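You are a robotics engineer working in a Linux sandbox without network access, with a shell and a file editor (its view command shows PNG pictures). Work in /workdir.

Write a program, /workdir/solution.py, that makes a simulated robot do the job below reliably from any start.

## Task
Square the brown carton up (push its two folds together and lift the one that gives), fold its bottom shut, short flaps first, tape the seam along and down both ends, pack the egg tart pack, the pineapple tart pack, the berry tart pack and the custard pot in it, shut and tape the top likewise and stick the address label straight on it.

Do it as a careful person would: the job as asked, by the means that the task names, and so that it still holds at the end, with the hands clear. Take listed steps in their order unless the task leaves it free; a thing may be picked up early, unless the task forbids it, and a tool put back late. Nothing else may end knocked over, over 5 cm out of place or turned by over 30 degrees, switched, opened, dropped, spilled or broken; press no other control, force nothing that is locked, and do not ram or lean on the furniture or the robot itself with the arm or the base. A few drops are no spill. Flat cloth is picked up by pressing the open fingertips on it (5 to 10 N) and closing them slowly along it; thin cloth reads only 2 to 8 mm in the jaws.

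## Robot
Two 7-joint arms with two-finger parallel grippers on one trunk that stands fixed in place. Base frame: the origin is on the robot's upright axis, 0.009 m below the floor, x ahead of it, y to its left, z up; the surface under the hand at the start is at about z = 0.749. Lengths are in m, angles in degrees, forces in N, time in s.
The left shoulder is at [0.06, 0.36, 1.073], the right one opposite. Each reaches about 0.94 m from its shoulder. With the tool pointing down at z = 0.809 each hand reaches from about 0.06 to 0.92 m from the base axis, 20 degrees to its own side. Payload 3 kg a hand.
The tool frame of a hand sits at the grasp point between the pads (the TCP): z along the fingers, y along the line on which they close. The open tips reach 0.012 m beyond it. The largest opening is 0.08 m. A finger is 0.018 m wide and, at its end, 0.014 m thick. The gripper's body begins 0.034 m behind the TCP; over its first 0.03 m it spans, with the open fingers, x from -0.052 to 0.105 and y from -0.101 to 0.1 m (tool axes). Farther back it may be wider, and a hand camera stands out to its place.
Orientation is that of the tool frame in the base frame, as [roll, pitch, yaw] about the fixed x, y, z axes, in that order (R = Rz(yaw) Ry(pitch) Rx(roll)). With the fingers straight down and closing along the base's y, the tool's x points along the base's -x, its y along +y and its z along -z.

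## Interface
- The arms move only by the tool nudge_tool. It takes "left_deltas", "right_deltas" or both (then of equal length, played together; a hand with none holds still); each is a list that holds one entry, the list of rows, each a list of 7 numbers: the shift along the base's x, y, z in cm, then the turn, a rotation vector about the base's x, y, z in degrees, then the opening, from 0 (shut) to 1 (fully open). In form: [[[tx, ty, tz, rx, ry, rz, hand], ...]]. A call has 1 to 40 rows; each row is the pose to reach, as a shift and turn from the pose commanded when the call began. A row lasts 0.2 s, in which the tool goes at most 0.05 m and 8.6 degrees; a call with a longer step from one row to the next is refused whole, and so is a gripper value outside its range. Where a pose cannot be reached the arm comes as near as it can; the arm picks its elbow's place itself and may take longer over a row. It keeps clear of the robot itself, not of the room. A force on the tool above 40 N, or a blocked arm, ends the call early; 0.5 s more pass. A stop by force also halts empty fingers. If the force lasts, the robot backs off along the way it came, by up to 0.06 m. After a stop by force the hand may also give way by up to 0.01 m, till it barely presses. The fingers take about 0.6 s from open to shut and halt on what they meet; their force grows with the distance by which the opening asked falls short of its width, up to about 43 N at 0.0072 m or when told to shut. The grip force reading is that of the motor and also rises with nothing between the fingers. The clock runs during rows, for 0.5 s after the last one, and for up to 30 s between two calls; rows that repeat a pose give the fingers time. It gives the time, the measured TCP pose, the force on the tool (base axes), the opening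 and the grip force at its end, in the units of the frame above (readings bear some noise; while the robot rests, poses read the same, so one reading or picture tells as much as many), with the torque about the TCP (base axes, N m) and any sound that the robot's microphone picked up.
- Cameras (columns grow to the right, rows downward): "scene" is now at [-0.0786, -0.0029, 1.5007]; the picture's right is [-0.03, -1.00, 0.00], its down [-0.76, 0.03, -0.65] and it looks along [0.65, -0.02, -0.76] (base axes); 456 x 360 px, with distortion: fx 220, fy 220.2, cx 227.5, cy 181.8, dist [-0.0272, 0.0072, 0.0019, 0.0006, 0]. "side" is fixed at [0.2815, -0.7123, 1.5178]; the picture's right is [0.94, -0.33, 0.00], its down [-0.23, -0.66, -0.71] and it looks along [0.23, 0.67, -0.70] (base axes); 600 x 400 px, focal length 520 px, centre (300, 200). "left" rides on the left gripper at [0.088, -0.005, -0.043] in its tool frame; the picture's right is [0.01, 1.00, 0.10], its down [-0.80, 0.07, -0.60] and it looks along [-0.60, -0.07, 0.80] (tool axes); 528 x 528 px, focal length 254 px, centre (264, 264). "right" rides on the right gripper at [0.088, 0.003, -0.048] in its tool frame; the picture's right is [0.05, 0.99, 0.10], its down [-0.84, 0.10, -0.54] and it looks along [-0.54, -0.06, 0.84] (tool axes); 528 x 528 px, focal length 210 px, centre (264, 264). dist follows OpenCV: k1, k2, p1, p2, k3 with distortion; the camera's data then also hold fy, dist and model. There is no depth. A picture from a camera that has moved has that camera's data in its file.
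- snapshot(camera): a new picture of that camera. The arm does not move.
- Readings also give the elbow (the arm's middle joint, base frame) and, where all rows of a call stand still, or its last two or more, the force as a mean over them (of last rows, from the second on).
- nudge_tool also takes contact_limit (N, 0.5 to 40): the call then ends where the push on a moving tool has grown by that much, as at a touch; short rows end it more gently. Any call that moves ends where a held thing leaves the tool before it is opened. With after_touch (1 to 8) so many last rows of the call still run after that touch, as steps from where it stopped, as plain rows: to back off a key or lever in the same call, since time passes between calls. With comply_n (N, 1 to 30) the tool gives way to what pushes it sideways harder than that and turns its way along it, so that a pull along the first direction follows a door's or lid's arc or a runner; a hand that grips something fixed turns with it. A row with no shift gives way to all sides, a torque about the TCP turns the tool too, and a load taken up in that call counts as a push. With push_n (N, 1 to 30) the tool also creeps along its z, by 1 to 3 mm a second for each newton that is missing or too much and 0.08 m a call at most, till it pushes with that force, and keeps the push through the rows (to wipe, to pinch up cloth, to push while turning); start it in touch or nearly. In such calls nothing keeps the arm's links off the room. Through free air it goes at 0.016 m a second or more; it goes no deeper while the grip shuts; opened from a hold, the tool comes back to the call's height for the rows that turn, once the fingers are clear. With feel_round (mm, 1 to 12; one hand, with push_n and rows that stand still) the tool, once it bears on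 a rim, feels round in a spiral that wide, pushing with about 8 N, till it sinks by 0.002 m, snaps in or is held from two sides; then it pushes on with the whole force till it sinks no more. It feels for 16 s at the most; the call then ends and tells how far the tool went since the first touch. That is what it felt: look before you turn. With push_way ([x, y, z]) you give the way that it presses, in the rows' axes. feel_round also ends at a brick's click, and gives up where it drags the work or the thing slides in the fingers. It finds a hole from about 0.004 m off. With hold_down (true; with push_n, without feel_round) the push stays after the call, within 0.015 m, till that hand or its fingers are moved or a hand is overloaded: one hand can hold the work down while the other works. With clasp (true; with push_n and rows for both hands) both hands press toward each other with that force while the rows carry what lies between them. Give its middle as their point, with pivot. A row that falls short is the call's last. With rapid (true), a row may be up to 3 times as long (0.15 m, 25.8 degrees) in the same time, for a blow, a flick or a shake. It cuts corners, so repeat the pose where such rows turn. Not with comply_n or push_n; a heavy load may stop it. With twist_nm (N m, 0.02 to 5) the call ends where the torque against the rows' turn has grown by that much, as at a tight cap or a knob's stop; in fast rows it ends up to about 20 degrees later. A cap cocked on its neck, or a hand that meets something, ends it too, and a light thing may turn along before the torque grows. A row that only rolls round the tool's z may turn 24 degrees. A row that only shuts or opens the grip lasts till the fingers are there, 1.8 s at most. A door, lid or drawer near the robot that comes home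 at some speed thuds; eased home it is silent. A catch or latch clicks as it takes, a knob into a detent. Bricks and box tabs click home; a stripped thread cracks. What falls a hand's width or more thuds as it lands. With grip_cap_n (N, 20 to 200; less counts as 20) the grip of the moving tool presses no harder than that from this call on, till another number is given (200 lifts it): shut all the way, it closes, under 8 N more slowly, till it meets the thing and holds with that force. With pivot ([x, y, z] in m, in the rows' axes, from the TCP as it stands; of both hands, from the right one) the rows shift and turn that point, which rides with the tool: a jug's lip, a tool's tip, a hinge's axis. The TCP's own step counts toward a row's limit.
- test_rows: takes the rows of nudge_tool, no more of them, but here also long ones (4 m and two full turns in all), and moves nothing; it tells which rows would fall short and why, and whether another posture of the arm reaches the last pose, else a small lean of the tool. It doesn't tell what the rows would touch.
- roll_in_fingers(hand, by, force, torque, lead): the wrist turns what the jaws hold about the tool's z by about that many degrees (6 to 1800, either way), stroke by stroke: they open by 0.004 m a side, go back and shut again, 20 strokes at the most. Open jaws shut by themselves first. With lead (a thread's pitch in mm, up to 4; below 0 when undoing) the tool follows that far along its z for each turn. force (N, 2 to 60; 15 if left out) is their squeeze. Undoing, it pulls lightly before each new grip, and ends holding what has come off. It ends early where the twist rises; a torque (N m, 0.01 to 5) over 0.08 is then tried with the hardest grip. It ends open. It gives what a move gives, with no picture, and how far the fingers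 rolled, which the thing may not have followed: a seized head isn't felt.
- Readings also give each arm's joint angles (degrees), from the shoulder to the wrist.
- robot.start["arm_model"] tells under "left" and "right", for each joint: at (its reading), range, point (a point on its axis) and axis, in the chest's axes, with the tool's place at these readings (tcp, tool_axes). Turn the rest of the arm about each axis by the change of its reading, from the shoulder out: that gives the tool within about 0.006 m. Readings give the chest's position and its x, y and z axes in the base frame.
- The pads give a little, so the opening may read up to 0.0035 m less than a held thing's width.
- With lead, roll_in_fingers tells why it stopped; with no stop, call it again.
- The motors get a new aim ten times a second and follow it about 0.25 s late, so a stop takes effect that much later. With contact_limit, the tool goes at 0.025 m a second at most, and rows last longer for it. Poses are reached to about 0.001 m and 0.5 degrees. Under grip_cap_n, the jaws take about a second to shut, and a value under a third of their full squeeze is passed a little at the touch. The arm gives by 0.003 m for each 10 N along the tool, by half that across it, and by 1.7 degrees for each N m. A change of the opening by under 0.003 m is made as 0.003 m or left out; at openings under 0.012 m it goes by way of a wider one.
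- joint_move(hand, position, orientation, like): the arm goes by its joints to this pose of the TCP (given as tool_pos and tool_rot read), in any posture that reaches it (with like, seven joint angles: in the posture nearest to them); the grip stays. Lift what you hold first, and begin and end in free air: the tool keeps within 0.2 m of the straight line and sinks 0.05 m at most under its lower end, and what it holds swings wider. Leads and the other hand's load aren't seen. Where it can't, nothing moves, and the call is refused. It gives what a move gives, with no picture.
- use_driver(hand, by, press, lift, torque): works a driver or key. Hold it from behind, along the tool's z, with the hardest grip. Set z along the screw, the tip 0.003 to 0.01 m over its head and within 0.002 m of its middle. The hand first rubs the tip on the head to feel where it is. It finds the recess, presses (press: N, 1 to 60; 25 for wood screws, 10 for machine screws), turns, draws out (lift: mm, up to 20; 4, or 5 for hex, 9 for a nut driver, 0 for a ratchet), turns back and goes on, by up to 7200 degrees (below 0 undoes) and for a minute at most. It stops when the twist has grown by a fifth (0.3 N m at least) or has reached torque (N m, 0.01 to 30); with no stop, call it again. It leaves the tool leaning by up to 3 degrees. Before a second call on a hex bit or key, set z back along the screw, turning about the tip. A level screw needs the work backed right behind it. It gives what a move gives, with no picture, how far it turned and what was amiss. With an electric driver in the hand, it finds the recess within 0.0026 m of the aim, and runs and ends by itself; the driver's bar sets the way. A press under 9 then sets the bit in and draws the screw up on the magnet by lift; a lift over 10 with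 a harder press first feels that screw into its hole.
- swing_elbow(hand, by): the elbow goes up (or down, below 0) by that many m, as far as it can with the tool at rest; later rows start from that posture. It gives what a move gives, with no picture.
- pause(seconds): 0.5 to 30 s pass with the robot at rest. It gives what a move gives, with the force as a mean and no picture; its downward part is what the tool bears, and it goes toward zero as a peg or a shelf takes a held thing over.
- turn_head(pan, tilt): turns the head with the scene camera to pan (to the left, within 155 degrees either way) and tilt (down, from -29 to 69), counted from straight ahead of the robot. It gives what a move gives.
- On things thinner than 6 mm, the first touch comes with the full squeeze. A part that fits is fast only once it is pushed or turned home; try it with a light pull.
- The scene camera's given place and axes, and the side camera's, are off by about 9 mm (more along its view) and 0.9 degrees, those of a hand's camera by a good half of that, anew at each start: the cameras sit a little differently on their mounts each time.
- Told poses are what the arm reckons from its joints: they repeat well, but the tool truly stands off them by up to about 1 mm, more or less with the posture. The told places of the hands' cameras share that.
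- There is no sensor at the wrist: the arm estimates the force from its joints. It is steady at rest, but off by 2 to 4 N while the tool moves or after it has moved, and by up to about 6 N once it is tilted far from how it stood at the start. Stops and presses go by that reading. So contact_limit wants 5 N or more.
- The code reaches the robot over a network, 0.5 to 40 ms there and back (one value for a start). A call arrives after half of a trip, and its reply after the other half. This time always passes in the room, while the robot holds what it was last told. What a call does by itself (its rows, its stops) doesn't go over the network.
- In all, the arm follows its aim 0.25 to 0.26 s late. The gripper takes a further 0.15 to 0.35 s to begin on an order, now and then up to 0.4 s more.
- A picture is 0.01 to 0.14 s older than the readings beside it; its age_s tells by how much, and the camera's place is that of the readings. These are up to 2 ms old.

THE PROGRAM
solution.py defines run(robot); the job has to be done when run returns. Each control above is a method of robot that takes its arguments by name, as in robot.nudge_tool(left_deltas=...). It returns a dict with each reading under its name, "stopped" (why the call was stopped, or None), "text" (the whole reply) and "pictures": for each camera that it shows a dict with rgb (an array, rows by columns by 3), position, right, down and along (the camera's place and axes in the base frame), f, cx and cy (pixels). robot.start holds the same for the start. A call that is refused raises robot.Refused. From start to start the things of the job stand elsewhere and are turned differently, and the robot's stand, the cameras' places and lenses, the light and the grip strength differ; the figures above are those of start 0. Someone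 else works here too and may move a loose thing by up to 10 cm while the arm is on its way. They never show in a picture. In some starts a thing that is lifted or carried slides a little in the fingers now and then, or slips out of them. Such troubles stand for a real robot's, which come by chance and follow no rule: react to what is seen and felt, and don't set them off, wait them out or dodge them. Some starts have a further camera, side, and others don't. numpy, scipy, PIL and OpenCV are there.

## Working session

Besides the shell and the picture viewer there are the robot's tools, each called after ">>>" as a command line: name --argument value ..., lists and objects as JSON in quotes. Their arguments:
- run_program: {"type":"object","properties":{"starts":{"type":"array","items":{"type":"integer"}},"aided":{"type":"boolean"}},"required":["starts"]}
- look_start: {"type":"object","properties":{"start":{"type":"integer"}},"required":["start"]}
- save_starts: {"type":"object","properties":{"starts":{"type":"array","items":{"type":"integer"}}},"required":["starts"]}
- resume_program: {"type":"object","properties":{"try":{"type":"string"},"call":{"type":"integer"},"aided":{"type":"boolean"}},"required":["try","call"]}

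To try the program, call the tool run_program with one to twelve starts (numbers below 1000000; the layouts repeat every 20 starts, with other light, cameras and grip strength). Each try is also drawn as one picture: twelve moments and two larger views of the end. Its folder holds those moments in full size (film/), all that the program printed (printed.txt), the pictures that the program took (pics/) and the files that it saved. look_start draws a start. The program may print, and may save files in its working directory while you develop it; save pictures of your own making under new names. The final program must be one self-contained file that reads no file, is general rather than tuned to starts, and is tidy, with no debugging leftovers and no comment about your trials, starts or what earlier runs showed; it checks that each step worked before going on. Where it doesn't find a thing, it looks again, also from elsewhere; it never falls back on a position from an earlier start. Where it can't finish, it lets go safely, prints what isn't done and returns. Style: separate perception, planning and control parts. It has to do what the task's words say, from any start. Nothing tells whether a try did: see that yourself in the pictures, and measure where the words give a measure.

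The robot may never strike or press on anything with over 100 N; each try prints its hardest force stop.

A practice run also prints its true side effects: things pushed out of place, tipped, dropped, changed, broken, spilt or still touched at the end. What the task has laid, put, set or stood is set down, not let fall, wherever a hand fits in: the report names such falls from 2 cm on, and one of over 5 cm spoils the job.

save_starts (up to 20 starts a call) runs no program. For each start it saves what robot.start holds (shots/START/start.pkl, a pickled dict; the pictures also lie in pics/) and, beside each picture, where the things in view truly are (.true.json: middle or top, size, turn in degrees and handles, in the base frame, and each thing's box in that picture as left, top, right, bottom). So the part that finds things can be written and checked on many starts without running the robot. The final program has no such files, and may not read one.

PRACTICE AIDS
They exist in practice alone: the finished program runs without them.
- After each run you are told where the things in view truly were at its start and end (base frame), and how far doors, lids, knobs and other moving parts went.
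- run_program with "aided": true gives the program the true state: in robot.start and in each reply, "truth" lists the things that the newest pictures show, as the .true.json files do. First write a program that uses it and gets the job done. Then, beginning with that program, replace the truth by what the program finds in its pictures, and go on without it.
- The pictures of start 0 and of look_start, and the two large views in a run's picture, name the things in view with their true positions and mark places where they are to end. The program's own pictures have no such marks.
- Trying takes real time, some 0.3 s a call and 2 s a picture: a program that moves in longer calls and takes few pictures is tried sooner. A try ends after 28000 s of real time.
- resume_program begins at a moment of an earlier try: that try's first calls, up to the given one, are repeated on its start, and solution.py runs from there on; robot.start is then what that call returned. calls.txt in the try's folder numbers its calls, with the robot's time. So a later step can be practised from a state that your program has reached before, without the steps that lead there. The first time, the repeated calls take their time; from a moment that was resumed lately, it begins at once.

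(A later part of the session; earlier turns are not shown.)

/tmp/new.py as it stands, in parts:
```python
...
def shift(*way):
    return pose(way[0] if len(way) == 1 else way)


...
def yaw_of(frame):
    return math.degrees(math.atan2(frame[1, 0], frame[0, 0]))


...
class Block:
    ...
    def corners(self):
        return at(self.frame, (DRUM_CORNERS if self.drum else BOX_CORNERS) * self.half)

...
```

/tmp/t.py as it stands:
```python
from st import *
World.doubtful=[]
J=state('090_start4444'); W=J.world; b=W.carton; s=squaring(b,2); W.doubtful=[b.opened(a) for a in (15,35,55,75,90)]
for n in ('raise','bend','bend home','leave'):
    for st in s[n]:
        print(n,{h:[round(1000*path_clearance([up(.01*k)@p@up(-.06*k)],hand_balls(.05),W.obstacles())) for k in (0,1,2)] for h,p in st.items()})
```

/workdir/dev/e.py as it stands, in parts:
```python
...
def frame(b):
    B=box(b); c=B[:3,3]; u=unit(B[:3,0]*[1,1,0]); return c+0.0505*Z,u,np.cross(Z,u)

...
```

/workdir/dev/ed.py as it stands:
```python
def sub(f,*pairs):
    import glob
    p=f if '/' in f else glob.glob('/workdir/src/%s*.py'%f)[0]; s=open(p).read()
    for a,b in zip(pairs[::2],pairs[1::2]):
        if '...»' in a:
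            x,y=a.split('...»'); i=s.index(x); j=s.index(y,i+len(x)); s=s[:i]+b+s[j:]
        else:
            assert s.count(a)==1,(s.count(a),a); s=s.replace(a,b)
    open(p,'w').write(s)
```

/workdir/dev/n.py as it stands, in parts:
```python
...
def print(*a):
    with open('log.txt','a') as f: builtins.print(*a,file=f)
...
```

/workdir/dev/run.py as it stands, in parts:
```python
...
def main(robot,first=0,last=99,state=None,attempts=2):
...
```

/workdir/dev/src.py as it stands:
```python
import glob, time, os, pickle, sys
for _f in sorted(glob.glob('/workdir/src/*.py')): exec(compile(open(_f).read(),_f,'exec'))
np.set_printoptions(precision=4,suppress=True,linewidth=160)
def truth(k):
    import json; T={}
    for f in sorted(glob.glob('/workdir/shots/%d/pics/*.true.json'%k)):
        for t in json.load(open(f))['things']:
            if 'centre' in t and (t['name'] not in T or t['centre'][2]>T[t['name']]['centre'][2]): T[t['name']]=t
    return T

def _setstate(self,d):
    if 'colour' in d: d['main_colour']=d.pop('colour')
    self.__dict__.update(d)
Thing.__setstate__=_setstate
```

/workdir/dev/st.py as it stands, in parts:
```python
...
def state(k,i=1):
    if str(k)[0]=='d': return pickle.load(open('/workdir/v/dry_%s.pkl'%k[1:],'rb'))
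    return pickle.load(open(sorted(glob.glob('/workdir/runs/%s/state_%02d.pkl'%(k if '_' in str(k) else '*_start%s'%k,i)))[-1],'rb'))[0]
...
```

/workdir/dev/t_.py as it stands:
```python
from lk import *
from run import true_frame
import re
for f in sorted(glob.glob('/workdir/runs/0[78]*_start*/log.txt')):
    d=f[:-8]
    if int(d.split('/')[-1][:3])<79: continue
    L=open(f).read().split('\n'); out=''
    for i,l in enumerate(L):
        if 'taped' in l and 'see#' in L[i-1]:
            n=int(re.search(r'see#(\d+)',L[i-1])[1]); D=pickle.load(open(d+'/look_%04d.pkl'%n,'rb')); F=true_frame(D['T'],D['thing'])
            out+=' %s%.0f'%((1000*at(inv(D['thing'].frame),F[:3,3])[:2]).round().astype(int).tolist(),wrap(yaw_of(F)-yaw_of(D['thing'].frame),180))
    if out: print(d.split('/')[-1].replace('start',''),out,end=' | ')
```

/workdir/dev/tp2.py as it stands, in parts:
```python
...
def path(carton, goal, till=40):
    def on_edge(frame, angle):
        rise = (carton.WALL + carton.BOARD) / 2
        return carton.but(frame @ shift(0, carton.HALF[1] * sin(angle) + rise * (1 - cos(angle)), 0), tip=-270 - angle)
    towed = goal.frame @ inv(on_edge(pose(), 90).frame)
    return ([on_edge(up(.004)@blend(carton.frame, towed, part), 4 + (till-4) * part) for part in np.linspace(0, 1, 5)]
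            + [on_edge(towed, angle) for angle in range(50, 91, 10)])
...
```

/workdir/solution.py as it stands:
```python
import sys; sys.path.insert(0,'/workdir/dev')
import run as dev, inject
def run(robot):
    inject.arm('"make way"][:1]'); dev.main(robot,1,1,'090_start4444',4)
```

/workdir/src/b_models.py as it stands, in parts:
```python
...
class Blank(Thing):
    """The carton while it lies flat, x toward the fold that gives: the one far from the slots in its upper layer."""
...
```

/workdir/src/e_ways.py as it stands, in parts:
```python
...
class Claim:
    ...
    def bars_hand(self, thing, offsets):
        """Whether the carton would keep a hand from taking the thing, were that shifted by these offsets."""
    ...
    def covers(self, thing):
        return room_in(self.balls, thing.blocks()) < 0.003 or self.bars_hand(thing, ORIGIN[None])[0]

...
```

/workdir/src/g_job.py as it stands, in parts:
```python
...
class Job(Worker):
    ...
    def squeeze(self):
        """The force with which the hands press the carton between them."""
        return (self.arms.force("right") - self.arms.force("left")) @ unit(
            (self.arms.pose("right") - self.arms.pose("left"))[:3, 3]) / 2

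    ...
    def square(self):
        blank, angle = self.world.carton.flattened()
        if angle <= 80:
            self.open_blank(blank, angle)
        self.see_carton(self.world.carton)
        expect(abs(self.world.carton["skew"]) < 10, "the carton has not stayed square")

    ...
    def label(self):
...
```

>>> resume_program --try "090_start4444" --call 42 --aided true

```text
start 4444: the program ran to its end; ended at 113 s after 55 calls; force stops 0; side effects: none; picture: runs/098_start4444/film.png
truly, at the start (base frame, m): brown carton middle [0.45, 0.073, 0.744], turned -92.0 degrees; egg tart pack middle [0.281, 0.254, 0.759], turned 102.0 degrees; brown carton inside top [0.405, 0.074, 0.825], turned -92.0 degrees; pineapple tart pack middle [0.394, 0.292, 0.759], turned 51.0 degrees; berry tart pack middle [0.653, 0.063, 0.759], turned -141.0 degrees; custard pot middle [0.586, 0.25, 0.77], turned -138.0 degrees; address label middle [0.822, -0.248, 0.817], turned -107.0 degrees; brown carton back top flap middle [0.536, -0.09, 0.753], turned to 0.0 degrees (shut 90.0, open 0.0); brown carton right top flap middle [0.531, -0.13, 0.746], turned to -0.0 degrees (shut 90.0, open 0.0); brown carton back wall middle [0.445, -0.087, 0.753], turned to 178.0 degrees (shut 90.0, open 0.0); brown carton right wall middle [0.443, -0.127, 0.746], turned to 2.0 degrees (shut 90.0, open 0.0); brown carton left top flap middle [0.539, 0.11, 0.75], turned to 0.0 degrees (shut 90.0, open 0.0); brown carton left wall middle [0.451, 0.113, 0.75], turned to 2.0 degrees (shut 90.0, open 0.0); red tape gun middle [0.501, -0.306, 0.771], turned 5.0 degrees; folded white t-shirt middle [0.446, 0.533, 0.791], turned -87.0 degrees; brown carton back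 bottom flap middle [0.353, -0.084, 0.753], turned to 0.0 degrees (shut 90.0, open 0.0)
truly, at the end (base frame, m): brown carton middle [0.447, -0.03, 0.744], turned -91.0 degrees; egg tart pack middle [0.281, 0.254, 0.759], turned 102.0 degrees; brown carton inside top [0.402, -0.029, 0.825], turned -91.0 degrees; pineapple tart pack middle [0.394, 0.292, 0.759], turned 51.0 degrees; berry tart pack middle [0.653, 0.063, 0.759], turned -141.0 degrees; custard pot middle [0.586, 0.25, 0.77], turned -138.0 degrees; address label middle [0.822, -0.248, 0.817], turned -107.0 degrees; brown carton back bottom flap middle [0.353, -0.139, 0.863], turned to 0.0 degrees (shut 90.0, open 0.0); brown carton back wall middle [0.444, -0.141, 0.863], turned to 134.0 degrees (shut 90.0, open 0.0); brown carton left bottom flap middle [0.361, 0.038, 0.804], turned to -0.0 degrees (shut 90.0, open 0.0); brown carton right bottom flap middle [0.355, -0.205, 0.802], turned to -0.0 degrees (shut 90.0, open 0.0); brown carton back top flap middle [0.535, -0.143, 0.863], turned to 0.0 degrees (shut 90.0, open 0.0); brown carton left wall middle [0.448, 0.036, 0.804], turned to 46.0 degrees (shut 90.0, open 0.0); brown carton right wall middle [0.443, -0.207, 0.802], turned to 46.0 degrees (shut 90.0, open 0.0); brown carton right top flap middle [0.53, -0.209, 0.802], turned to -0.0 degrees (shut 90.0, open 0.0); brown carton left top flap middle [0.536, 0.034, 0.804], turned to -0.0 degrees (shut 90.0, open 0.0)
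truly, parts that move: brown carton back top flap turns from 90 (shut) to 0 (open) degrees: 0 at the start, 0 to 0 on the way, 0 at the end; brown carton right top flap turns from 90 (shut) to 0 (open) degrees: -0 at the start, -0 to -0 on the way, -0 at the end; brown carton back wall turns from 90 (shut) to 0 (open) degrees: 178 at the start, 72.8 to 178 on the way, 134 at the end; brown carton right wall turns from 90 (shut) to 0 (open) degrees: 2 at the start, 2 to 107.2 on the way, 46 at the end; brown carton left top flap turns from 90 (shut) to 0 (open) degrees: 0 at the start, 0 to 0 on the way, -0 at the end; brown carton left wall turns from 90 (shut) to 0 (open) degrees: 2 at the start, 2 to 107.3 on the way, 46 at the end; brown carton back bottom flap turns from 90 (shut) to 0 (open) degrees: 0 at the start, 0 to 0 on the way, 0 at the end; brown carton front top flap turns from 90 (shut) to 0 (open) degrees: 0 at the start, 0 to 0 on the way, 0 at the end
Trouble: injected before "make way"][:1].
Trouble: no hand can get at the tape gun.
Trouble: no hand can get at the tape gun.
Trouble: no hand can get at the tape gun.
gave up at 1 square the carton up
```

```bash
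cd /workdir; cp bak/final_093.py solution.py; echo "PYTHONPATH=$PYTHONPATH"; cat runs/098_start4444/log.txt | cut -c1-200; cd dev; cp /tmp/t.py t_.py; python3 t_.py
```

```text
== 1 square the carton up @42 t49 (0s)
  .43 grip(openings) L[0, 0, -1] w50.0 R[-2, 1, 0] w50.0  
 still#53 flat cart 0.68 off 3 err 0.7,-0.6,0.4 
  .54 feel_way([near][:-1]) L[1, 0, 0] w50.0 R[0, -1, 0] w50.0  
 still#58 flat cart 0.62 off 5 err 0.7,-0.6,0.4 
  .59 move([near][-1:], 0.04, settle=2) L[0, 1, 0] w50.0 R[0, -1, 1] w50.0  
  .60 move([lift], 0.025, settle=2) L[0, 6, 1] w50.0 R[2, -7, 1] w50.0 lw30 
  .61 move([raise], 0.05, settle=2) L[0, 7, 2] w50.0 R[2, -2, 19] w50.0 lw107 
!! Trouble: injected before "make way"][:1]. 
  .63 withdraw(hand) L[0, 2, -2] w50.0 lw101 
  .64 withdraw(hand) R[2, -1, -2] w50.0 lw46 
  .69 world.carton = eyes.locate(world.c L[0, 0, 0] w80.1 R[0, 0, 1] w80.1 lw46 
 see#73 flat cart rls 0.16 0.52 0.48 0.48 moved 0 err -102.3,-0.8,-0.6 ! FAILED
 see#73 carton rls 0.82 0.82 0.42 0.36 moved 63 err 0.1,-0.9,-0.2 
 see#73 carton rls 0.28 0.80 0.40 0.29 moved 51 err 0.2,-0.9,-0.2 
 see#73 carton rls 0.80 0.46 0.81 0.14 moved 31 err 0.1,-0.9,-0.2 
 see#73 carton rls 0.80 0.36 0.40 0.44 moved 6 err 0.1,-0.9,-0.2 
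 see#73 carton rls 0.40 0.41 0.33 0.37 moved 0 err -14.8,-0.9,-0.4 ! FAILED
!! Trouble: no hand can get at the tape gun. 
 see#84 carton rls 0.86 moved 1 err 0.7,-1.0,-0.1 
!! Trouble: no hand can get at the tape gun. 
 see#93 carton rls 0.86 moved 0 err 0.7,-1.0,-0.1 
!! Trouble: no hand can get at the tape gun. 
!!! gave up
raise {'left': [-8, 62, 90], 'right': [-15, 14, 80]}
raise {'left': [-5, 62, 99], 'right': [-10, 37, 100]}
raise {'left': [-2, 58, 97], 'right': [-6, 47, 107]}
raise {'left': [-9, 47, 83], 'right': [2, 52, 109]}
raise {'left': [-12, 51, 87], 'right': [4, 53, 107]}
raise {'left': [-15, 49, 80], 'right': [0, 52, 105]}
raise {'left': [-18, 45, 73], 'right': [-3, 50, 102]}
raise {'left': [-21, 42, 66], 'right': [-7, 46, 98]}
raise {'left': [-21, 42, 66], 'right': [-9, 43, 96]}
bend {'right': [-8, 39, 91]}
bend {'right': [-13, 28, 81]}
bend {'right': [-17, 15, 68]}
bend home {'right': [-23, -5, 47]}
leave {'right': [-12, 30, 82]}
leave {'right': [-6, 47, 99]}
leave {'right': [5, 58, 110]}
leave {'right': [10, 60, 117]}
leave {'right': [62, 112, 167]}
```

View /workdir/runs/098_start4444/film.png

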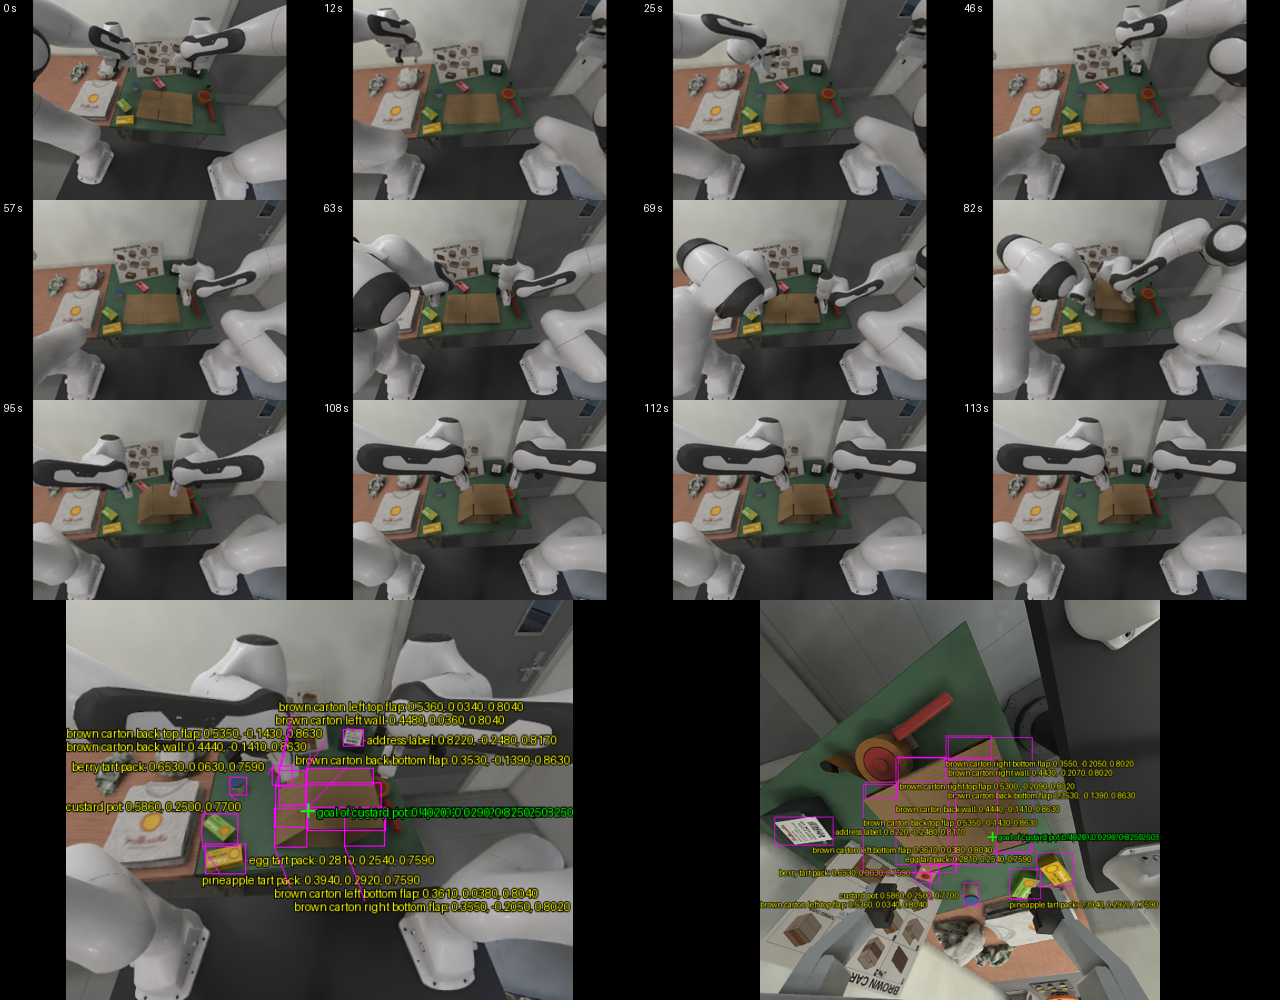

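```bash
cd /workdir/dev; cat > t_.py <<'EOF'
from ed import sub
sub('b_','''        """The blank from which squaring up leads to the lying tube, and the angle at which it does."""''',
'''        """The blank that the lying tube would have been shoved here from, and the angle of its short walls."""''',
'shift(0.08 * (cos(angle) - 1), 0, 0)), angle','shift(-0.052 - 0.08 * cos(angle), 0, 0)), angle')
sub('e_s','''    """One hand bears against the -x fold; the other lifts the +x fold from an angle and bends the creases past square."""''',
'''    """One hand bears against the -x fold; the other lifts the +x fold from an angle and bends the creases past square.

    To gain room, the first hand shoves the carton along, unless that has been done and it already stands half open.
    """''',
'''        slide, lean = 0.16 * (1 - cos(min(angle, 80))), np.interp(angle, (40, 75, 100), (3, 32, 46))
''','''        slide = 0.16 * (1 - cos(80 if start > Blank.ANGLE else min(angle, 80)))
        lean = np.interp(angle, (40, 75, 100), (3, 32, 46))
''')
sub('b_','    FOLD = 0.2\n','    FOLD, ANGLE = 0.2, 2\n','        return self, 2\n','        return self, self.ANGLE\n',
'angle = 90 - abs(self["skew"])','angle = max(90 - abs(self["skew"]), Blank.ANGLE + 1)')
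EOF
python3 t_.py; cd ..; cat > solution.py <<'EOF'
import sys; sys.path.insert(0,'/workdir/dev')
import run as dev, inject
def run(robot):
    inject.arm('"make way"][:1]','"bend home"'); dev.main(robot,1,1,'090_start4444',4)
EOF
cd dev; python3 -c "import inject"
```

```text
(no output)
```

>>> resume_program --try "090_start4444" --call 42 --aided true

```text
start 4444: the program ran to its end; ended at 295 s after 164 calls; force stops 0; side effects: none; picture: runs/099_start4444/film.png
truly, at the start (base frame, m): brown carton middle [0.45, 0.073, 0.744], turned -92.0 degrees; egg tart pack middle [0.281, 0.254, 0.759], turned 102.0 degrees; brown carton inside top [0.405, 0.074, 0.825], turned -92.0 degrees; pineapple tart pack middle [0.394, 0.292, 0.759], turned 51.0 degrees; berry tart pack middle [0.653, 0.063, 0.759], turned -141.0 degrees; custard pot middle [0.586, 0.25, 0.77], turned -138.0 degrees; address label middle [0.822, -0.248, 0.817], turned -107.0 degrees; brown carton back top flap middle [0.536, -0.09, 0.753], turned to 0.0 degrees (shut 90.0, open 0.0); brown carton right top flap middle [0.531, -0.13, 0.746], turned to -0.0 degrees (shut 90.0, open 0.0); brown carton back wall middle [0.445, -0.087, 0.753], turned to 178.0 degrees (shut 90.0, open 0.0); brown carton right wall middle [0.443, -0.127, 0.746], turned to 2.0 degrees (shut 90.0, open 0.0); brown carton left top flap middle [0.539, 0.11, 0.75], turned to 0.0 degrees (shut 90.0, open 0.0); brown carton left wall middle [0.451, 0.113, 0.75], turned to 2.0 degrees (shut 90.0, open 0.0); red tape gun middle [0.501, -0.306, 0.771], turned 5.0 degrees; folded white t-shirt middle [0.446, 0.533, 0.791], turned -87.0 degrees; brown carton back bottom flap middle [0.353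, -0.084, 0.753], turned to 0.0 degrees (shut 90.0, open 0.0)
truly, at the end (base frame, m): egg tart pack middle [0.281, 0.254, 0.759], turned 102.0 degrees; brown carton inside top [0.402, -0.008, 0.825], turned -91.0 degrees; pineapple tart pack middle [0.394, 0.292, 0.759], turned 51.0 degrees; berry tart pack middle [0.653, 0.063, 0.759], turned -141.0 degrees; custard pot middle [0.586, 0.25, 0.77], turned -138.0 degrees; address label middle [0.822, -0.248, 0.817], turned -107.0 degrees; brown carton back wall middle [0.444, -0.134, 0.847], turned to 141.6 degrees (shut 90.0, open 0.0); brown carton back bottom flap middle [0.352, -0.132, 0.847], turned to 0.0 degrees (shut 90.0, open 0.0); brown carton back top flap middle [0.535, -0.136, 0.847], turned to 0.0 degrees (shut 90.0, open 0.0); brown carton right wall middle [0.443, -0.192, 0.794], turned to 38.4 degrees (shut 90.0, open 0.0); brown carton right bottom flap middle [0.355, -0.19, 0.794], turned to -0.0 degrees (shut 90.0, open 0.0); brown carton right top flap middle [0.53, -0.194, 0.794], turned to -0.0 degrees (shut 90.0, open 0.0); brown carton left wall middle [0.447, 0.05, 0.797], turned to 38.4 degrees (shut 90.0, open 0.0); brown carton left bottom flap middle [0.36, 0.052, 0.797], turned to 0.0 degrees (shut 90.0, open 0.0); brown carton left top flap middle [0.535, 0.048, 0.797], turned to 0.0 degrees (shut 90.0, open 0.0); red tape gun middle [0.501, -0.306, 0.771], turned 5.0 degrees
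truly, parts that move: brown carton back top flap turns from 90 (shut) to 0 (open) degrees: 0 at the start, 0 to 0 on the way, 0 at the end; brown carton right top flap turns from 90 (shut) to 0 (open) degrees: -0 at the start, -0 to -0 on the way, -0 at the end; brown carton back wall turns from 90 (shut) to 0 (open) degrees: 178 at the start, 72.8 to 178 on the way, 141.6 at the end; brown carton right wall turns from 90 (shut) to 0 (open) degrees: 2 at the start, 2 to 107.2 on the way, 38.4 at the end; brown carton left top flap turns from 90 (shut) to 0 (open) degrees: 0 at the start, 0 to 0 on the way, 0 at the end; brown carton left wall turns from 90 (shut) to 0 (open) degrees: 2 at the start, 2 to 107.2 on the way, 38.4 at the end; brown carton back bottom flap turns from 90 (shut) to 0 (open) degrees: 0 at the start, 0 to 0 on the way, 0 at the end; brown carton right bottom flap turns from 90 (shut) to 0 (open) degrees: -0 at the start, -0 to -0 on the way, -0 at the end
Trouble: injected before "make way"][:1].
Trouble: injected before "bend home".
Trouble: the carton is not to be seen.
Trouble: the carton is not to be seen.
gave up at 1 square the carton up
```

```bash
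cd /workdir; cp bak/final_093.py solution.py; cat runs/099_start4444/log.txt | cut -c1-200 | tail -n +9
```

```text
!! Trouble: injected before "make way"][:1]. 
  .63 withdraw(hand) L[0, 1, 0] w50.0 lw101 
  .64 withdraw(hand) R[2, -1, -3] w50.0 lw46 
  .69 world.carton = eyes.locate(world.c L[0, 1, 0] w80.1 R[-1, 0, 0] w80.1 lw46 
 see#73 flat cart rls 0.13 0.46 0.52 0.49 moved 0 err -112.3,-0.5,0.4 ! FAILED
 see#73 carton rls 0.79 0.45 0.45 0.38 moved 53 err -0.0,-0.9,-0.0 
 see#73 carton rls 0.77 0.75 0.34 0.38 moved 41 err -0.0,-0.9,-0.0 
 see#73 carton rls 0.76 0.46 0.31 0.39 moved 21 err -0.1,-0.9,-0.0 
 see#73 carton rls 0.76 0.39 0.31 0.31 moved 4 err -0.2,-0.9,-0.0 
 see#73 carton rls 0.39 0.39 0.35 0.35 moved 0 err -24.9,-0.3,0.1 ! FAILED
  .78 grip(openings) L[0, 1, 0] w50.0 R[-1, 0, 0] w50.0 lw46 
 still#84 carton 0.69 off 1 err -0.0,-0.9,-0.0 
  .85 feel_way([near][:-1]) L[-1, 1, 0] w50.0 R[2, -2, 1] w50.0 lw46 
 still#89 carton 0.64 off 6 err -0.0,-0.9,-0.0 
  .90 move([near][-1:], 0.04, settle=2) L[0, 0, 0] w50.0 R[2, -2, 0] w50.0 lw46 
  .91 move([lift], 0.025, settle=2) L[1, 1, 0] w50.0 R[1, -2, 0] w50.0 lw45 
  .92 move([raise], 0.05, settle=2) L[-1, 1, 2] w50.0 R[3, -2, -1] w50.0 lw46 
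  .93 move([raise][-1:], settle=2) L[-1, 1, 2] w50.0 R[3, -1, 0] w50.0 lw46 
  .94 move([raise][-1:], settle=2) L[-1, 1, 2] w50.0 R[3, -2, -1] w50.0 lw46 
  .95 move([raise][-1:], settle=2) L[-1, 1, 2] w50.0 R[4, -2, -1] w50.0 lw46 
  .96 move([make way][:1], 0.012) L[-1, 0, 0] w50.0 lw46 
  .97 move([make way][1:], 0.2) L[-1, 2, -1] w50.0 lw46 
  .98 move([bend], 0.05, settle=2) R[2, -3, -1] w50.0 lw46 
!! Trouble: injected before "bend home". 
  .100 withdraw(hand) R[3, -2, -2] w50.0 lw46 
  .103 world.carton = eyes.locate(world.c L[0, 0, 0] w80.1 R[0, -1, 0] w80.1 lw46 
 see#107 carton rls 0.85 0.85 0.54 0.43 moved 2 err 0.6,-0.6,0.1 
 see#107 carton rls 0.87 0.41 0.87 0.51 moved 35 err 0.7,-0.6,0.1 
 see#107 carton rls 0.85 0.85 0.53 0.45 moved 23 err 0.6,-0.6,0.1 
 see#107 carton rls 0.86 0.51 0.53 0.85 moved 4 err 0.6,-0.6,0.1 
 see#107 carton rls 0.44 0.33 0.45 0.53 moved 0 err -21.2,-0.8,-0.0 ! FAILED
 see#107 carton rls 0.45 0.34 0.45 0.33 moved 0 err -41.9,-0.8,-0.0 ! FAILED
  .112 grip(openings) L[0, 0, 0] w50.0 R[0, 0, 0] w50.0 lw46 
 still#118 carton 0.67 off 1 err 0.7,-0.6,0.1 
  .119 feel_way([near][:-1]) L[0, 1, 0] w50.0 R[2, -1, 1] w50.0 lw46 
 still#123 carton 0.75 off 2 err 0.7,-0.6,0.1 
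  .124 move([near][-1:], 0.04, settle=2) L[-1, 0, 0] w50.0 R[0, -2, 1] w50.0 lw46 
  .125 move([lift], 0.025, settle=2) L[-1, 1, 0] w50.0 R[2, -3, 0] w50.0 lw45 
  .126 move([raise], 0.05, settle=2) L[-1, 2, 1] w50.0 R[2, -2, -1] w50.0 lw46 
  .127 move([raise][-1:], settle=2) L[-1, 2, 1] w50.0 R[2, -2, 0] w50.0 lw46 
  .128 move([raise][-1:], settle=2) L[-1, 2, 2] w50.0 R[2, -2, -1] w50.0 lw46 
  .129 move([raise][-1:], settle=2) L[-1, 2, 1] w50.0 R[2, -2, -1] w50.0 lw46 
  .130 move([make way][:1], 0.012) L[0, 2, 1] w50.0 lw46 
  .131 move([make way][1:], 0.2) L[-1, 2, 0] w50.0 lw46 
  .132 move([bend], 0.05, settle=2) R[2, -2, 0] w50.0 lw46 
  .133 touch(*[bend home], limit=10) R[2, -2, -2] w50.0 lw38 
  .134 wait(5) L[0, 3, 0] w50.0 R[2, -2, -2] w50.0 lw38 
  .135 move([leave], 0.06) R[2, 0, -1] w50.0 lw38 
  .138 eyes.locate(expected, freedoms=PLA L[0, 0, 0] w80.1 R[-1, -1, 0] w80.1 lw38 
 see#142 carton rls 0.40 moved 0 err -37.5,0.1,-0.8 ! FAILED
 see#142 carton rls 0.40 0.40 0.36 0.25 moved 0 err -37.5,0.1,-0.8 ! FAILED
 see#147 carton rs 0.28 moved 0 err -37.5,0.1,-0.8 ! FAILED
 see#147 carton rs 0.28 0.43 0.45 0.18 moved 0 err -37.5,0.1,-0.8 ! FAILED
 see#153 carton rls 0.33 moved 0 err -37.5,0.1,-0.8 ! FAILED
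 see#153 carton rls 0.33 0.21 0.33 0.10 moved 0 err -37.5,0.1,-0.8 ! FAILED
!! Trouble: the carton is not to be seen. 
 see#160 carton rls 0.41 0.41 0.25 0.11 moved 0 err -37.5,0.1,-0.8 ! FAILED
 see#160 carton rls 0.85 0.85 0.42 0.30 moved 43 err -1.1,-0.9,-0.1 
 see#160 carton rls 0.84 0.84 0.52 0.36 moved 31 err -1.1,-0.9,-0.1 
 see#160 carton rls 0.84 0.32 0.60 0.52 moved 11 err -1.1,-0.9,-0.1 
 see#160 carton rls 0.41 0.35 0.41 0.12 moved 0 err -16.8,-0.2,-0.8 ! FAILED
 see#160 carton rls 0.41 0.41 0.25 0.11 moved 0 err -37.5,0.1,-0.8 ! FAILED
  .165 grip(openings) L[0, 0, 0] w50.0 R[2, 0, 1] w50.0 lw38 
 still#171 carton 0.56 off 6 err -1.1,-0.9,-0.1 
  .172 feel_way([near][:-1]) L[-1, 1, 1] w50.0 R[0, -1, 2] w50.0 lw38 
 still#176 carton 0.57 off 5 err -1.1,-0.9,-0.1 
  .177 move([near][-1:], 0.04, settle=2) L[0, 0, 0] w50.0 R[2, -1, 1] w50.0 lw38 
  .178 move([lift], 0.025, settle=2) L[0, 2, 0] w50.0 R[1, -2, 2] w50.0 lw38 
  .179 move([raise], 0.05, settle=2) L[-2, 0, 2] w50.0 R[2, -2, 0] w50.0 lw46 
  .180 move([raise][-1:], settle=2) L[-2, 0, 2] w50.0 R[1, -2, 0] w50.0 lw46 
  .181 move([raise][-1:], settle=2) L[-2, 0, 2] w50.0 R[2, -2, -1] w50.0 lw46 
  .182 move([raise][-1:], settle=2) L[-2, 0, 2] w50.0 R[2, -1, 0] w50.0 lw46 
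  .183 move([make way][:1], 0.012) L[0, 1, -1] w50.0 lw46 
  .184 move([make way][1:], 0.2) L[-1, 2, -1] w50.0 lw46 
  .185 move([bend], 0.05, settle=2) R[2, -2, -1] w50.0 lw46 
  .186 touch(*[bend home], limit=10) R[3, -2, 0] w50.0 lw38 
  .187 wait(5) L[-1, 3, 0] w50.0 R[3, -2, 0] w50.0 lw38 
  .188 move([leave], 0.06) R[2, -2, -1] w50.0 lw38 
  .191 eyes.locate(expected, freedoms=PLA L[1, 0, 0] w80.1 R[1, -1, 0] w80.1 lw38 
 see#195 carton rls 0.42 moved 0 err -34.8,-1.2,0.1 ! FAILED
 see#195 carton rls 0.42 0.33 0.42 0.25 moved 0 err -34.8,-1.2,0.1 ! FAILED
 see#200 carton rs 0.29 moved 0 err -34.8,-1.2,0.1 ! FAILED
 see#200 carton rs 0.29 0.41 0.46 0.13 moved 0 err -34.8,-1.2,0.1 ! FAILED
 see#206 carton rls 0.39 moved 0 err -34.8,-1.2,0.1 ! FAILED
 see#206 carton rls 0.39 0.23 0.32 0.09 moved 0 err -34.8,-1.2,0.1 ! FAILED
!! Trouble: the carton is not to be seen. 
!!! gave up
```

```bash
cd /workdir/dev; cat > t_.py <<'EOF'
from ed import sub
sub('e_s','''HANDS[::-1]

    def on_folds''','''HANDS[::-1]
    half_open = start > Blank.ANGLE

    def on_folds''',
'np.interp(angle, (15, 40), (-0.008, 0))','np.interp(angle, (75, 90) if half_open else (15, 40), (-0.008, 0))',
'80 if start > Blank.ANGLE else','80 if half_open else')
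EOF
python3 t_.py; cd ..; cat > solution.py <<'EOF'
import sys; sys.path.insert(0,'/workdir/dev')
import run as dev, inject
def run(robot):
    inject.arm('"make way"][:1]','"bend home"'); dev.main(robot,1,1,'090_start4444',4)
EOF
cd dev; python3 -c "import inject"
```

```text
(no output)
```

>>> resume_program --try "090_start4444" --call 42 --aided true

```text
start 4444: the program ran to its end; ended at 204 s after 100 calls; force stops 0; side effects: none; picture: runs/100_start4444/film.png
truly, at the start (base frame, m): brown carton middle [0.45, 0.073, 0.744], turned -92.0 degrees; egg tart pack middle [0.281, 0.254, 0.759], turned 102.0 degrees; brown carton inside top [0.405, 0.074, 0.825], turned -92.0 degrees; pineapple tart pack middle [0.394, 0.292, 0.759], turned 51.0 degrees; berry tart pack middle [0.653, 0.063, 0.759], turned -141.0 degrees; custard pot middle [0.586, 0.25, 0.77], turned -138.0 degrees; address label middle [0.822, -0.248, 0.817], turned -107.0 degrees; brown carton back top flap middle [0.536, -0.09, 0.753], turned to 0.0 degrees (shut 90.0, open 0.0); brown carton right top flap middle [0.531, -0.13, 0.746], turned to -0.0 degrees (shut 90.0, open 0.0); brown carton back wall middle [0.445, -0.087, 0.753], turned to 178.0 degrees (shut 90.0, open 0.0); brown carton right wall middle [0.443, -0.127, 0.746], turned to 2.0 degrees (shut 90.0, open 0.0); brown carton left top flap middle [0.539, 0.11, 0.75], turned to 0.0 degrees (shut 90.0, open 0.0); brown carton left wall middle [0.451, 0.113, 0.75], turned to 2.0 degrees (shut 90.0, open 0.0); red tape gun middle [0.501, -0.306, 0.771], turned 5.0 degrees; folded white t-shirt middle [0.446, 0.533, 0.791], turned -87.0 degrees; brown carton back bottom flap middle [0.353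, -0.084, 0.753], turned to 0.0 degrees (shut 90.0, open 0.0)
truly, at the end (base frame, m): brown carton middle [0.446, -0.012, 0.744], turned -91.0 degrees; egg tart pack middle [0.281, 0.254, 0.759], turned 102.0 degrees; brown carton inside top [0.401, -0.011, 0.825], turned -91.0 degrees; pineapple tart pack middle [0.394, 0.292, 0.759], turned 51.0 degrees; berry tart pack middle [0.653, 0.063, 0.759], turned -141.0 degrees; custard pot middle [0.586, 0.25, 0.77], turned -138.0 degrees; address label middle [0.822, -0.248, 0.817], turned -107.0 degrees; brown carton back bottom flap middle [0.354, -0.005, 0.907], turned to 0.1 degrees (shut 90.0, open 0.0); brown carton back wall middle [0.446, -0.006, 0.907], turned to 88.2 degrees (shut 90.0, open 0.0); brown carton left bottom flap middle [0.36, 0.115, 0.825], turned to -0.0 degrees (shut 90.0, open 0.0); brown carton back top flap middle [0.537, -0.008, 0.907], turned to 0.1 degrees (shut 90.0, open 0.0); brown carton right bottom flap middle [0.356, -0.129, 0.825], turned to 0.0 degrees (shut 90.0, open 0.0); brown carton left wall middle [0.448, 0.113, 0.825], turned to 91.8 degrees (shut 90.0, open 0.0); brown carton right wall middle [0.443, -0.131, 0.826], turned to 91.8 degrees (shut 90.0, open 0.0); brown carton left top flap middle [0.535, 0.111, 0.825], turned to -0.0 degrees (shut 90.0, open 0.0); brown carton right top flap middle [0.531, -0.132, 0.825], turned to 0.0 degrees (shut 90.0, open 0.0)
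truly, parts that move: brown carton back top flap turns from 90 (shut) to 0 (open) degrees: 0 at the start, 0 to 0.1 on the way, 0.1 at the end; brown carton right top flap turns from 90 (shut) to 0 (open) degrees: -0 at the start, -0 to -0 on the way, 0 at the end; brown carton back wall turns from 90 (shut) to 0 (open) degrees: 178 at the start, 45.1 to 178 on the way, 88.2 at the end; brown carton right wall turns from 90 (shut) to 0 (open) degrees: 2 at the start, 2 to 134.9 on the way, 91.8 at the end; brown carton left top flap turns from 90 (shut) to 0 (open) degrees: 0 at the start, 0 to 0 on the way, -0 at the end; brown carton left wall turns from 90 (shut) to 0 (open) degrees: 2 at the start, 2 to 134.9 on the way, 91.8 at the end; brown carton back bottom flap turns from 90 (shut) to 0 (open) degrees: 0 at the start, 0 to 0.1 on the way, 0.1 at the end; brown carton right bottom flap turns from 90 (shut) to 0 (open) degrees: -0 at the start, -0 to -0 on the way, 0 at the end
Trouble: injected before "make way"][:1].
Trouble: injected before "bend home".
```

```bash
cd /workdir; cp bak/final_093.py solution.py; cat runs/100_start4444/log.txt | cut -c1-200 | tail -n +19
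```

```text
  .78 grip(openings) L[0, 0, 0] w50.0 R[-1, 0, 1] w50.0 lw46 
 still#84 carton 0.70 off 2 err -0.1,-1.4,0.0 
  .85 feel_way([near][:-1]) L[-1, 0, 0] w50.0 R[3, -1, 1] w50.0 lw46 
 still#89 carton 0.71 off 4 err -0.1,-1.4,0.0 
  .90 move([near][-1:], 0.04, settle=2) L[2, 1, 0] w50.0 R[1, -2, 1] w50.0 lw46 
  .91 move([lift], 0.025, settle=2) L[0, 16, 0] w50.0 R[-3, -15, 15] w50.0 lw48 
  .92 move([raise], 0.05, settle=2) L[-2, 7, 3] w50.0 R[2, -5, 13] w50.0 lw105 
  .93 move([raise][-1:], settle=2) L[-2, 7, 3] w50.0 R[0, -4, 15] w50.0 lw105 
  .94 move([raise][-1:], settle=2) L[-1, 7, 3] w50.0 R[0, -4, 18] w50.0 lw105 
  .95 move([make way][:1], 0.012) L[0, 0, 0] w50.0 lw105 
  .96 move([make way][1:], 0.2) L[-1, 2, 0] w50.0 lw105 
  .97 move([bend], 0.05, settle=2) R[2, -1, 2] w50.0 lw130 
!! Trouble: injected before "bend home". 
  .99 withdraw(hand) R[4, -2, -1] w50.0 lw77 
  .102 world.carton = eyes.locate(world.c L[0, 1, -1] w80.1 R[0, -1, -1] w80.1 lw75 
 see#106 carton rls 0.55 0.32 0.15 0.92 moved 57 err 0.6,-1.0,0.1 
 see#106 carton rls 0.20 0.41 0.42 0.40 moved 0 err 90.3,-1.8,-0.2 ! FAILED
 see#106 carton rls 0.21 0.41 0.20 0.10 moved 0 err 78.5,-1.8,-0.2 ! FAILED
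 see#106 carton rls 0.92 0.45 0.50 0.31 moved 59 err 0.6,-1.0,0.1 
 see#106 carton rls 0.92 0.92 0.44 0.44 moved 34 err 0.6,-1.0,0.1 
 see#106 carton rls 0.92 0.46 0.92 0.92 moved 13 err 0.6,-1.0,0.1 
  .111 grip(openings) L[0, 1, -1] w50.0 R[0, -1, -1] w50.0 lw75 
 still#118 carton 0.71 off 2 err 0.6,-1.0,0.1 
  .119 feel_way([near][:-1]) L[0, 2, 1] w50.0 R[2, -1, 0] w50.0 lw75 
 still#123 carton 0.81 off 3 err 0.6,-1.0,0.1 
  .124 move([near][-1:], 0.04, settle=2) L[0, 2, 0] w50.0 R[2, -2, 0] w50.0 lw75 
  .125 move([lift], 0.025, settle=2) L[-1, 5, 0] w50.0 R[1, -4, 5] w50.0 lw77 
  .126 move([raise], 0.05, settle=2) L[-1, 4, 1] w50.0 R[1, -3, 0] w50.0 lw109 
  .127 move([raise][-1:], settle=2) L[-1, 4, 1] w50.0 R[1, -3, 2] w50.0 lw109 
  .128 move([raise][-1:], settle=2) L[-1, 5, 1] w50.0 R[1, -3, 4] w50.0 lw109 
  .129 move([raise][-1:], settle=2) L[-1, 5, 1] w50.0 R[1, -3, 3] w50.0 lw110 
  .130 move([make way][:1], 0.012) L[-1, 2, 0] w50.0 lw109 
  .131 move([make way][1:], 0.2) L[-2, 1, 1] w50.0 lw108 
  .132 move([bend], 0.05, settle=2) R[2, -2, -1] w50.0 lw128 
  .133 touch(*[bend home], limit=10) R[2, -2, 0] w50.0 lw135 !{'stopped': 'row 13 (right hand): touch'}
  .134 wait(5) L[-2, 1, 0] w50.0 R[2, -1, 0] w50.0 lw135 
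  .135 move([leave], 0.06) R[1, -2, -2] w50.0  
  .138 eyes.locate(expected, freedoms=PLA L[1, 0, 0] w80.1 R[0, -1, 0] w80.1  
 see#142 carton rls 0.83 moved 24 err -0.0,-0.8,0.1 
== end @142 t204 (173s)
```

```bash
cd /workdir/dev; cat > t_.py <<'EOF'
from ed import sub
sub('g_','        if self.squeeze() - slack > 18:','        if carton is blank and self.squeeze() - slack > 18:')
EOF
python3 t_.py; timeout 570 ./dr 4444 7729 6131 1506 25 35 38 36 52 44
```

```text
090_start4444 W[ 15. -20.] L[ 0. 30.]-74 T0,-74 |2 >ber |3 >tap 12s |6 >tap |7 >tap |16 >tap |19 >tap t857 (75s)
090_start7729 W[ 15. -20.] L[-15.  30.]-64 T0,-64 |1 >tap |2 >egg >cus 31s |6 >tap |16 >tap |18 >tap |19 >tap t900 (96s)
090_start6131 W[ 15. -20.] L[ 0. 30.]-64 T0,-64 |1 >tap >cus 23s |6 >tap |16 >tap |19 >tap t806 (68s)
090_start1506 W[ 15. -20.] L[ 0. 30.]-64 T0,-64 |1 >tap >egg >cus 37s |2 >ber |6 >tap |16 >tap |18 >tap |19 >tap t898 (103s)
079_start25 W[ 15. -40.] L[ 0. 30.]-74 T0,-74 |1 >tap >egg 16s |2 >tap |6 >tap |16 >tap |19 >tap t855 (85s)
072_start35 W[0. 0.] L[ 0. 30.]-74 T0,-74 |1 >tap |2 >egg |6 >tap |7 >tap |16 >tap |19 >tap t839 (71s)
079_start38 W[-15. -40.] L[-15.  30.]-84 T0,-64 |1 >tap >egg 17s |3 TROUBLE no hand can get at the tape gun <<lambda> roll carry begin make_room take take expect> t140 (43s)
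087_start52 W[15. -0.] L[ 0. 30.]-64 T0,-64 |1 >tap |2 >ber >cus 31s |6 >ber r-tap-2@take:grip({hand: 0}, grip_c >tap 18s |16 >tap |18 >tap |19 >tap t923 (106s)
079_start36 W[0. 0.] L[-30.  50.]-64 T0,-64 |1 >tap >pin >ber >cus 47s |6 >tap 12s |16 >tap |18 >tap |19 >tap t898 (109s)
087_start44 W[ 15. -20.] L[ 0. 30.]-74 T0,-74 |1 >tap |2 >ber |3 >tap |6 >tap |7 >tap |16 >tap |19 >tap t878 (76s)
```

```bash
cd /workdir/dev; sed -n 52,67p ../src/e_ways.py; sed -n 115,204p ../src/e_ways.py; cat wg.py; cat > t_.py <<'EOF'
from st import *
J=state('d38'); W=J.world; g=W.gun
print('gun',g.frame[:3,3].round(3),yaw_of(g.frame),'home',J.gun_at_home.frame[:3,3].round(3),yaw_of(J.gun_at_home.frame),'carton',W.carton.frame[:3,3].round(3),yaw_of(W.carton.frame),'label',W.label.frame[:3,3].round(3),yaw_of(W.label.frame))
print([(t.name[:3],t.frame[:2,3].round(3)) for t in W.goods]); print('covers',J.work_space.covers(g),J.work_space.bars_hand(g,ORIGIN[None]))
print(W.table.corners()[:,:2].round(2).tolist())
EOF
python3 t_.py; grep -n "def topmap" -A14 ptest.py
```

```text
        cells = np.moveaxis(centres - TABLE_GRID[0, 0], -1, 0)[:2] / CELL
        return (ndimage.map_coordinates(ndimage.distance_transform_edt(free) * CELL, cells, order=1) - radii).min(-1)


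def ways_to_rest(thing, grip):
    """The frames over the origin in which a thing that is held so may be set down, each with the turn that it takes."""
    yaw, rest = yaw_of(thing.frame), thing.rests()[0]
    if isinstance(thing, Gun):
        return [(turn(Z, option), abs(wrap(option - yaw))) for option in range(-45, 61, 15)]
    if not fit_for_standing(grip):    # it is laid down again, with its lid toward the robot
        yaw, rest = -90, thing.rests()[1]
    elif grip[2, 2] > -cos(35):       # the hand is to lean toward the robot
        yaw = -math.degrees(math.atan2(grip[1, 2], grip[0, 2]))
    return [(turn(Z, yaw + more) @ rest, abs(more)) for more in range(-90, 90, 30)]




def tipping_work(lying_frame, frame):
    lying = Carton().but(lying_frame, tip=-270).bent("bottom", x=90, y=90)
    upright = lying.but(frame, tip=-360)
    return [(tipping(lying, upright), hands_with(0.04), tipping_path(lying, upright)[::3]),
            (clasping(lying, lying), hands_with(0.06), [])]


def easiest_place(world, work_in, near, yaws=(0,)):
    """A frame close to a given one in which some work is easy enough, or else the best there is."""
    best = math.inf, near
    for x, y, yaw in sorted(itertools.product((0, 0.015, -0.015, -0.03), (0, -0.02, 0.02, -0.04, -0.06), yaws),
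                            key=lambda option: norm(np.array(option) * (1, 1, 0.002))):
        frame = near @ flat(x, y, 0, yaw)
        cost = shortfall(-world.table.distance(at(frame, 0, 0, -0.3)) - 0.08, 0.06)
        for stroke, balls, cartons in work_in(frame):
            if cost < best[0]:
                cost = max(cost, difficulty(stroke, balls, world.fixed + world.label.blocks(), cartons))
        if cost < best[0] - 0.03:
            best = cost, frame
        if cost < 0.55:
            break
    return best[1]


def choose_work_places(world):
    """Where the carton is to stand, where to lie, from where to be tipped up, and the claim of the work there."""
    standing = easiest_place(world, shutting_work, up(world.height) @ WORK_PLACE)
    lying = easiest_place(world, lambda frame: turning_work(frame, standing), standing @ shift(0, 0.03, 0), (0, -10, -20))
    tipped = easiest_place(world, lambda frame: tipping_work(frame, standing), lying, (0, 10, 20))
    work = shutting_work(standing) + turning_work(lying, standing) + tipping_work(tipped, standing)
    claim = Claim(np.vstack([swept(*part) for part in work]), [cartons[0] for *_, cartons in work if cartons])
    return standing, lying, tipped, claim


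def choose_grip(world, thing, joints, obstacles):
    """The free hand, grip and opening with which a thing is best taken from between obstacles, or None."""
    options, candidates = [], grips(thing)
    for (rank, grip), opening in itertools.product(enumerate(candidates), opening_for(thing) - np.array([0, 0.006])):
        way_up = [up(height) @ thing.frame @ grip for height in (0, 0.015, 0.04, 0.09)]
        room = path_clearance(way_up, hand_balls(opening, WRIST_BALLS), obstacles)
        if room > 0.001:
            awkward = (rank / len(candidates) + 0.8 * (not fit_for_packing(grip)) + (not fit_for_standing(grip))
                       + 30 * (opening_for(thing) - opening))
            options.append((shortfall(room, 0.007) + awkward, grip, opening))
    best = 9, None
    for cost, grip, opening in sorted(options, key=lambda option: option[0]):
        for hand in ["right"] if thing is world.gun else HANDS:
            if cost < best[0] and hand not in world.held:
                stages = whole(setting_down(hand, thing.frame @ grip))
                reach = plan_stroke(stages, joints, hands_with(opening), world.obstacles(), alone=True)[1]
                if reach < 0.9 and cost + reach < best[0]:
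                    best = cost + reach, (hand, grip, opening)
    return best[1]


def label_spot(carton, heading):
    """On the near long flap, the label's long side along the seam."""
    return carton.deck() @ shift(0, -0.037, 0) @ turn(Z, 0 if heading > 0 else 180)


def choose_label_hold(world, carton):
    """The hold on the label, and the hand's slope at the feeder, with the carton standing so; or None."""
    obstacles = [block for block in world.fixed if block is not world.feeder]
    for limit, square, slope, side, camera_side in itertools.product((0.5, 0.9), (90, 75, 60), (28, 42), (1, -1), (-1, 1)):
        hold = side * square, side * camera_side
        peel = peeling(world.label, hold, slope)
        if (room_in(swept(peel, {"right": PALM_BALLS}), [world.feeder]) > 0.004
                and difficulty(peel, hands_with(0.04), obstacles + carton.blocks()) < limit
                and difficulty(sticking(label_spot(carton, hold[0]), hold, 10), hands_with(0.03), obstacles) < limit):
            return hold, slope
    return None


def choose_label_place(world, gun_at_home):
    """The shut carton, turned so that the label can be laid on it, and clear of the place where the gun belongs."""
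    gun_space = np.vstack([gun_at_home.balls(), swept(setting_down("right", gun_at_home.frame @ GUN_GRIP), hands_with(0.05))])
    options = []
    for x, y, yaw in itertools.product((0.56, 0.52, 0.6, 0.48), (-0.05, -0.01, 0.03, 0.07), (-22, -10, -34)):
        goal = world.carton.but(flat(x, y, world.height, yaw))
        if room_in(gun_space, goal.blocks()) > 0.012:
            options.append((norm([x - 0.56, y + 0.04, (yaw + 22) / 400]), goal))
    for _, goal in sorted(options, key=lambda option: option[0]):
        if (difficulty(clasping(world.carton, goal), hands_with(0.06), world.fixed, carry_path(world.carton, goal, 0)) < 0.7
                and choose_label_hold(world, goal)):
            return goal
    raise Trouble("there is no place to label the carton in")


from st import *
def wg(k,i):
    J=state(k); W=J.world; t=(W.goods+[W.gun])[i]; print(k,t.name,t.frame[:3,3].round(3),round(yaw_of(t.frame)),'carton',W.carton.frame[:2,3].round(3),round(yaw_of(W.carton.frame)),list(W.held))
    names=['side','feeder','clutter']; 
    for n,g in enumerate(grips(t)[int(sys.argv[3]) if len(sys.argv)>3 else 0:][:16]):
        wu=[up(h)@t.frame@g for h in (0,.015,.04,.09)]; B=hand_balls(opening_for(t),WRIST_BALLS)
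        r={**{a:path_clearance(wu,B,[b]) for a,b in zip(names,W.fixed[1:])},**{o.name[:3]:path_clearance(wu,B,o.blocks()) for o in W.loose()+[W.carton] if o is not t}}
        m=min(r,key=r.get); s='%d%s %s%.0f'%(n,'*'*bool(fit_for_packing(g)),m,1000*r[m])
        if r[m]>0: s+=' '+' '.join('%.2f'%plan_stroke(whole(setting_down(h,t.frame@g)),AT_REST,hands_with(opening_for(t)),W.obstacles(),alone=True)[1] for h in HANDS)
        print(s,end=' | ')
    print()
if __name__=='__main__': wg(sys.argv[1],int(sys.argv[2]))
gun [ 0.33  -0.38   0.747] 59.99999999999999 home [ 0.5   -0.314  0.747] -17.978532939343587 carton [ 0.526 -0.055  0.747] -84.0 label [ 0.731 -0.33   0.822] 31.226442685510847
[('egg', array([ 0.55, -0.36])), ('pin', array([0.445, 0.27 ])), ('ber', array([0.344, 0.176])), ('cus', array([0.608, 0.272]))]
covers True [False]
[[0.23, -0.4], [0.23, -0.4], [0.28, 0.37], [0.28, 0.37], [1.03, -0.45], [1.03, -0.45], [1.07, 0.32], [1.07, 0.32]]
31:def topmap(W,extra=(),sc=330):
32-    im=np.full((int(1.05*sc),int(1.2*sc),3),255,np.uint8); px=lambda p:np.stack([(.5-p[...,1])*sc,(1.2-p[...,0])*sc],-1).astype(np.int32)
33-    fill=lambda b,c: cv2.fillConvexPoly(im,cv2.convexHull(px(b.corners())),c)
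34-    fill(W.table,(200,235,200)); fill(W.fixed[1],(215,215,215)); fill(W.fixed[2],(90,90,90)); H=(W.fixed[3].field<0).sum(2)
35-    for i,j in zip(*np.nonzero(H[:-1])): cv2.circle(im,px(TABLE_GRID[i,j]).tolist(),2,(255,int(220-7*H[i,j]),int(220-7*H[i,j])),-1)
36-    for t in [W.carton]+W.loose()+[W.label]:
37-        for b in t.blocks(): fill(b,dict(yellow=(0,220,220),lime=(0,200,0),pink=(200,100,255),blue=(255,100,0),brown=(90,140,190),white=(255,255,255)).get(t.colour,(0,0,220)))
38-    for b in extra: cv2.polylines(im,[cv2.convexHull(px(b.corners()))],True,(0,0,0),1)
39-    return im
40-if __name__=='__main__':
41-  maps=[]; f0=src.fit; S=[]
42-  def f(*a,**k): r=f0(*a,**k); S.append((r[0].name,r[1])); return r
43-  src.fit=f
44-  for k in map(int,sys.argv[1:]):
45-    t0=time.time(); views,T=load(k); W=World(); S.clear(); m=take_stock(W,views,load.spots)
```

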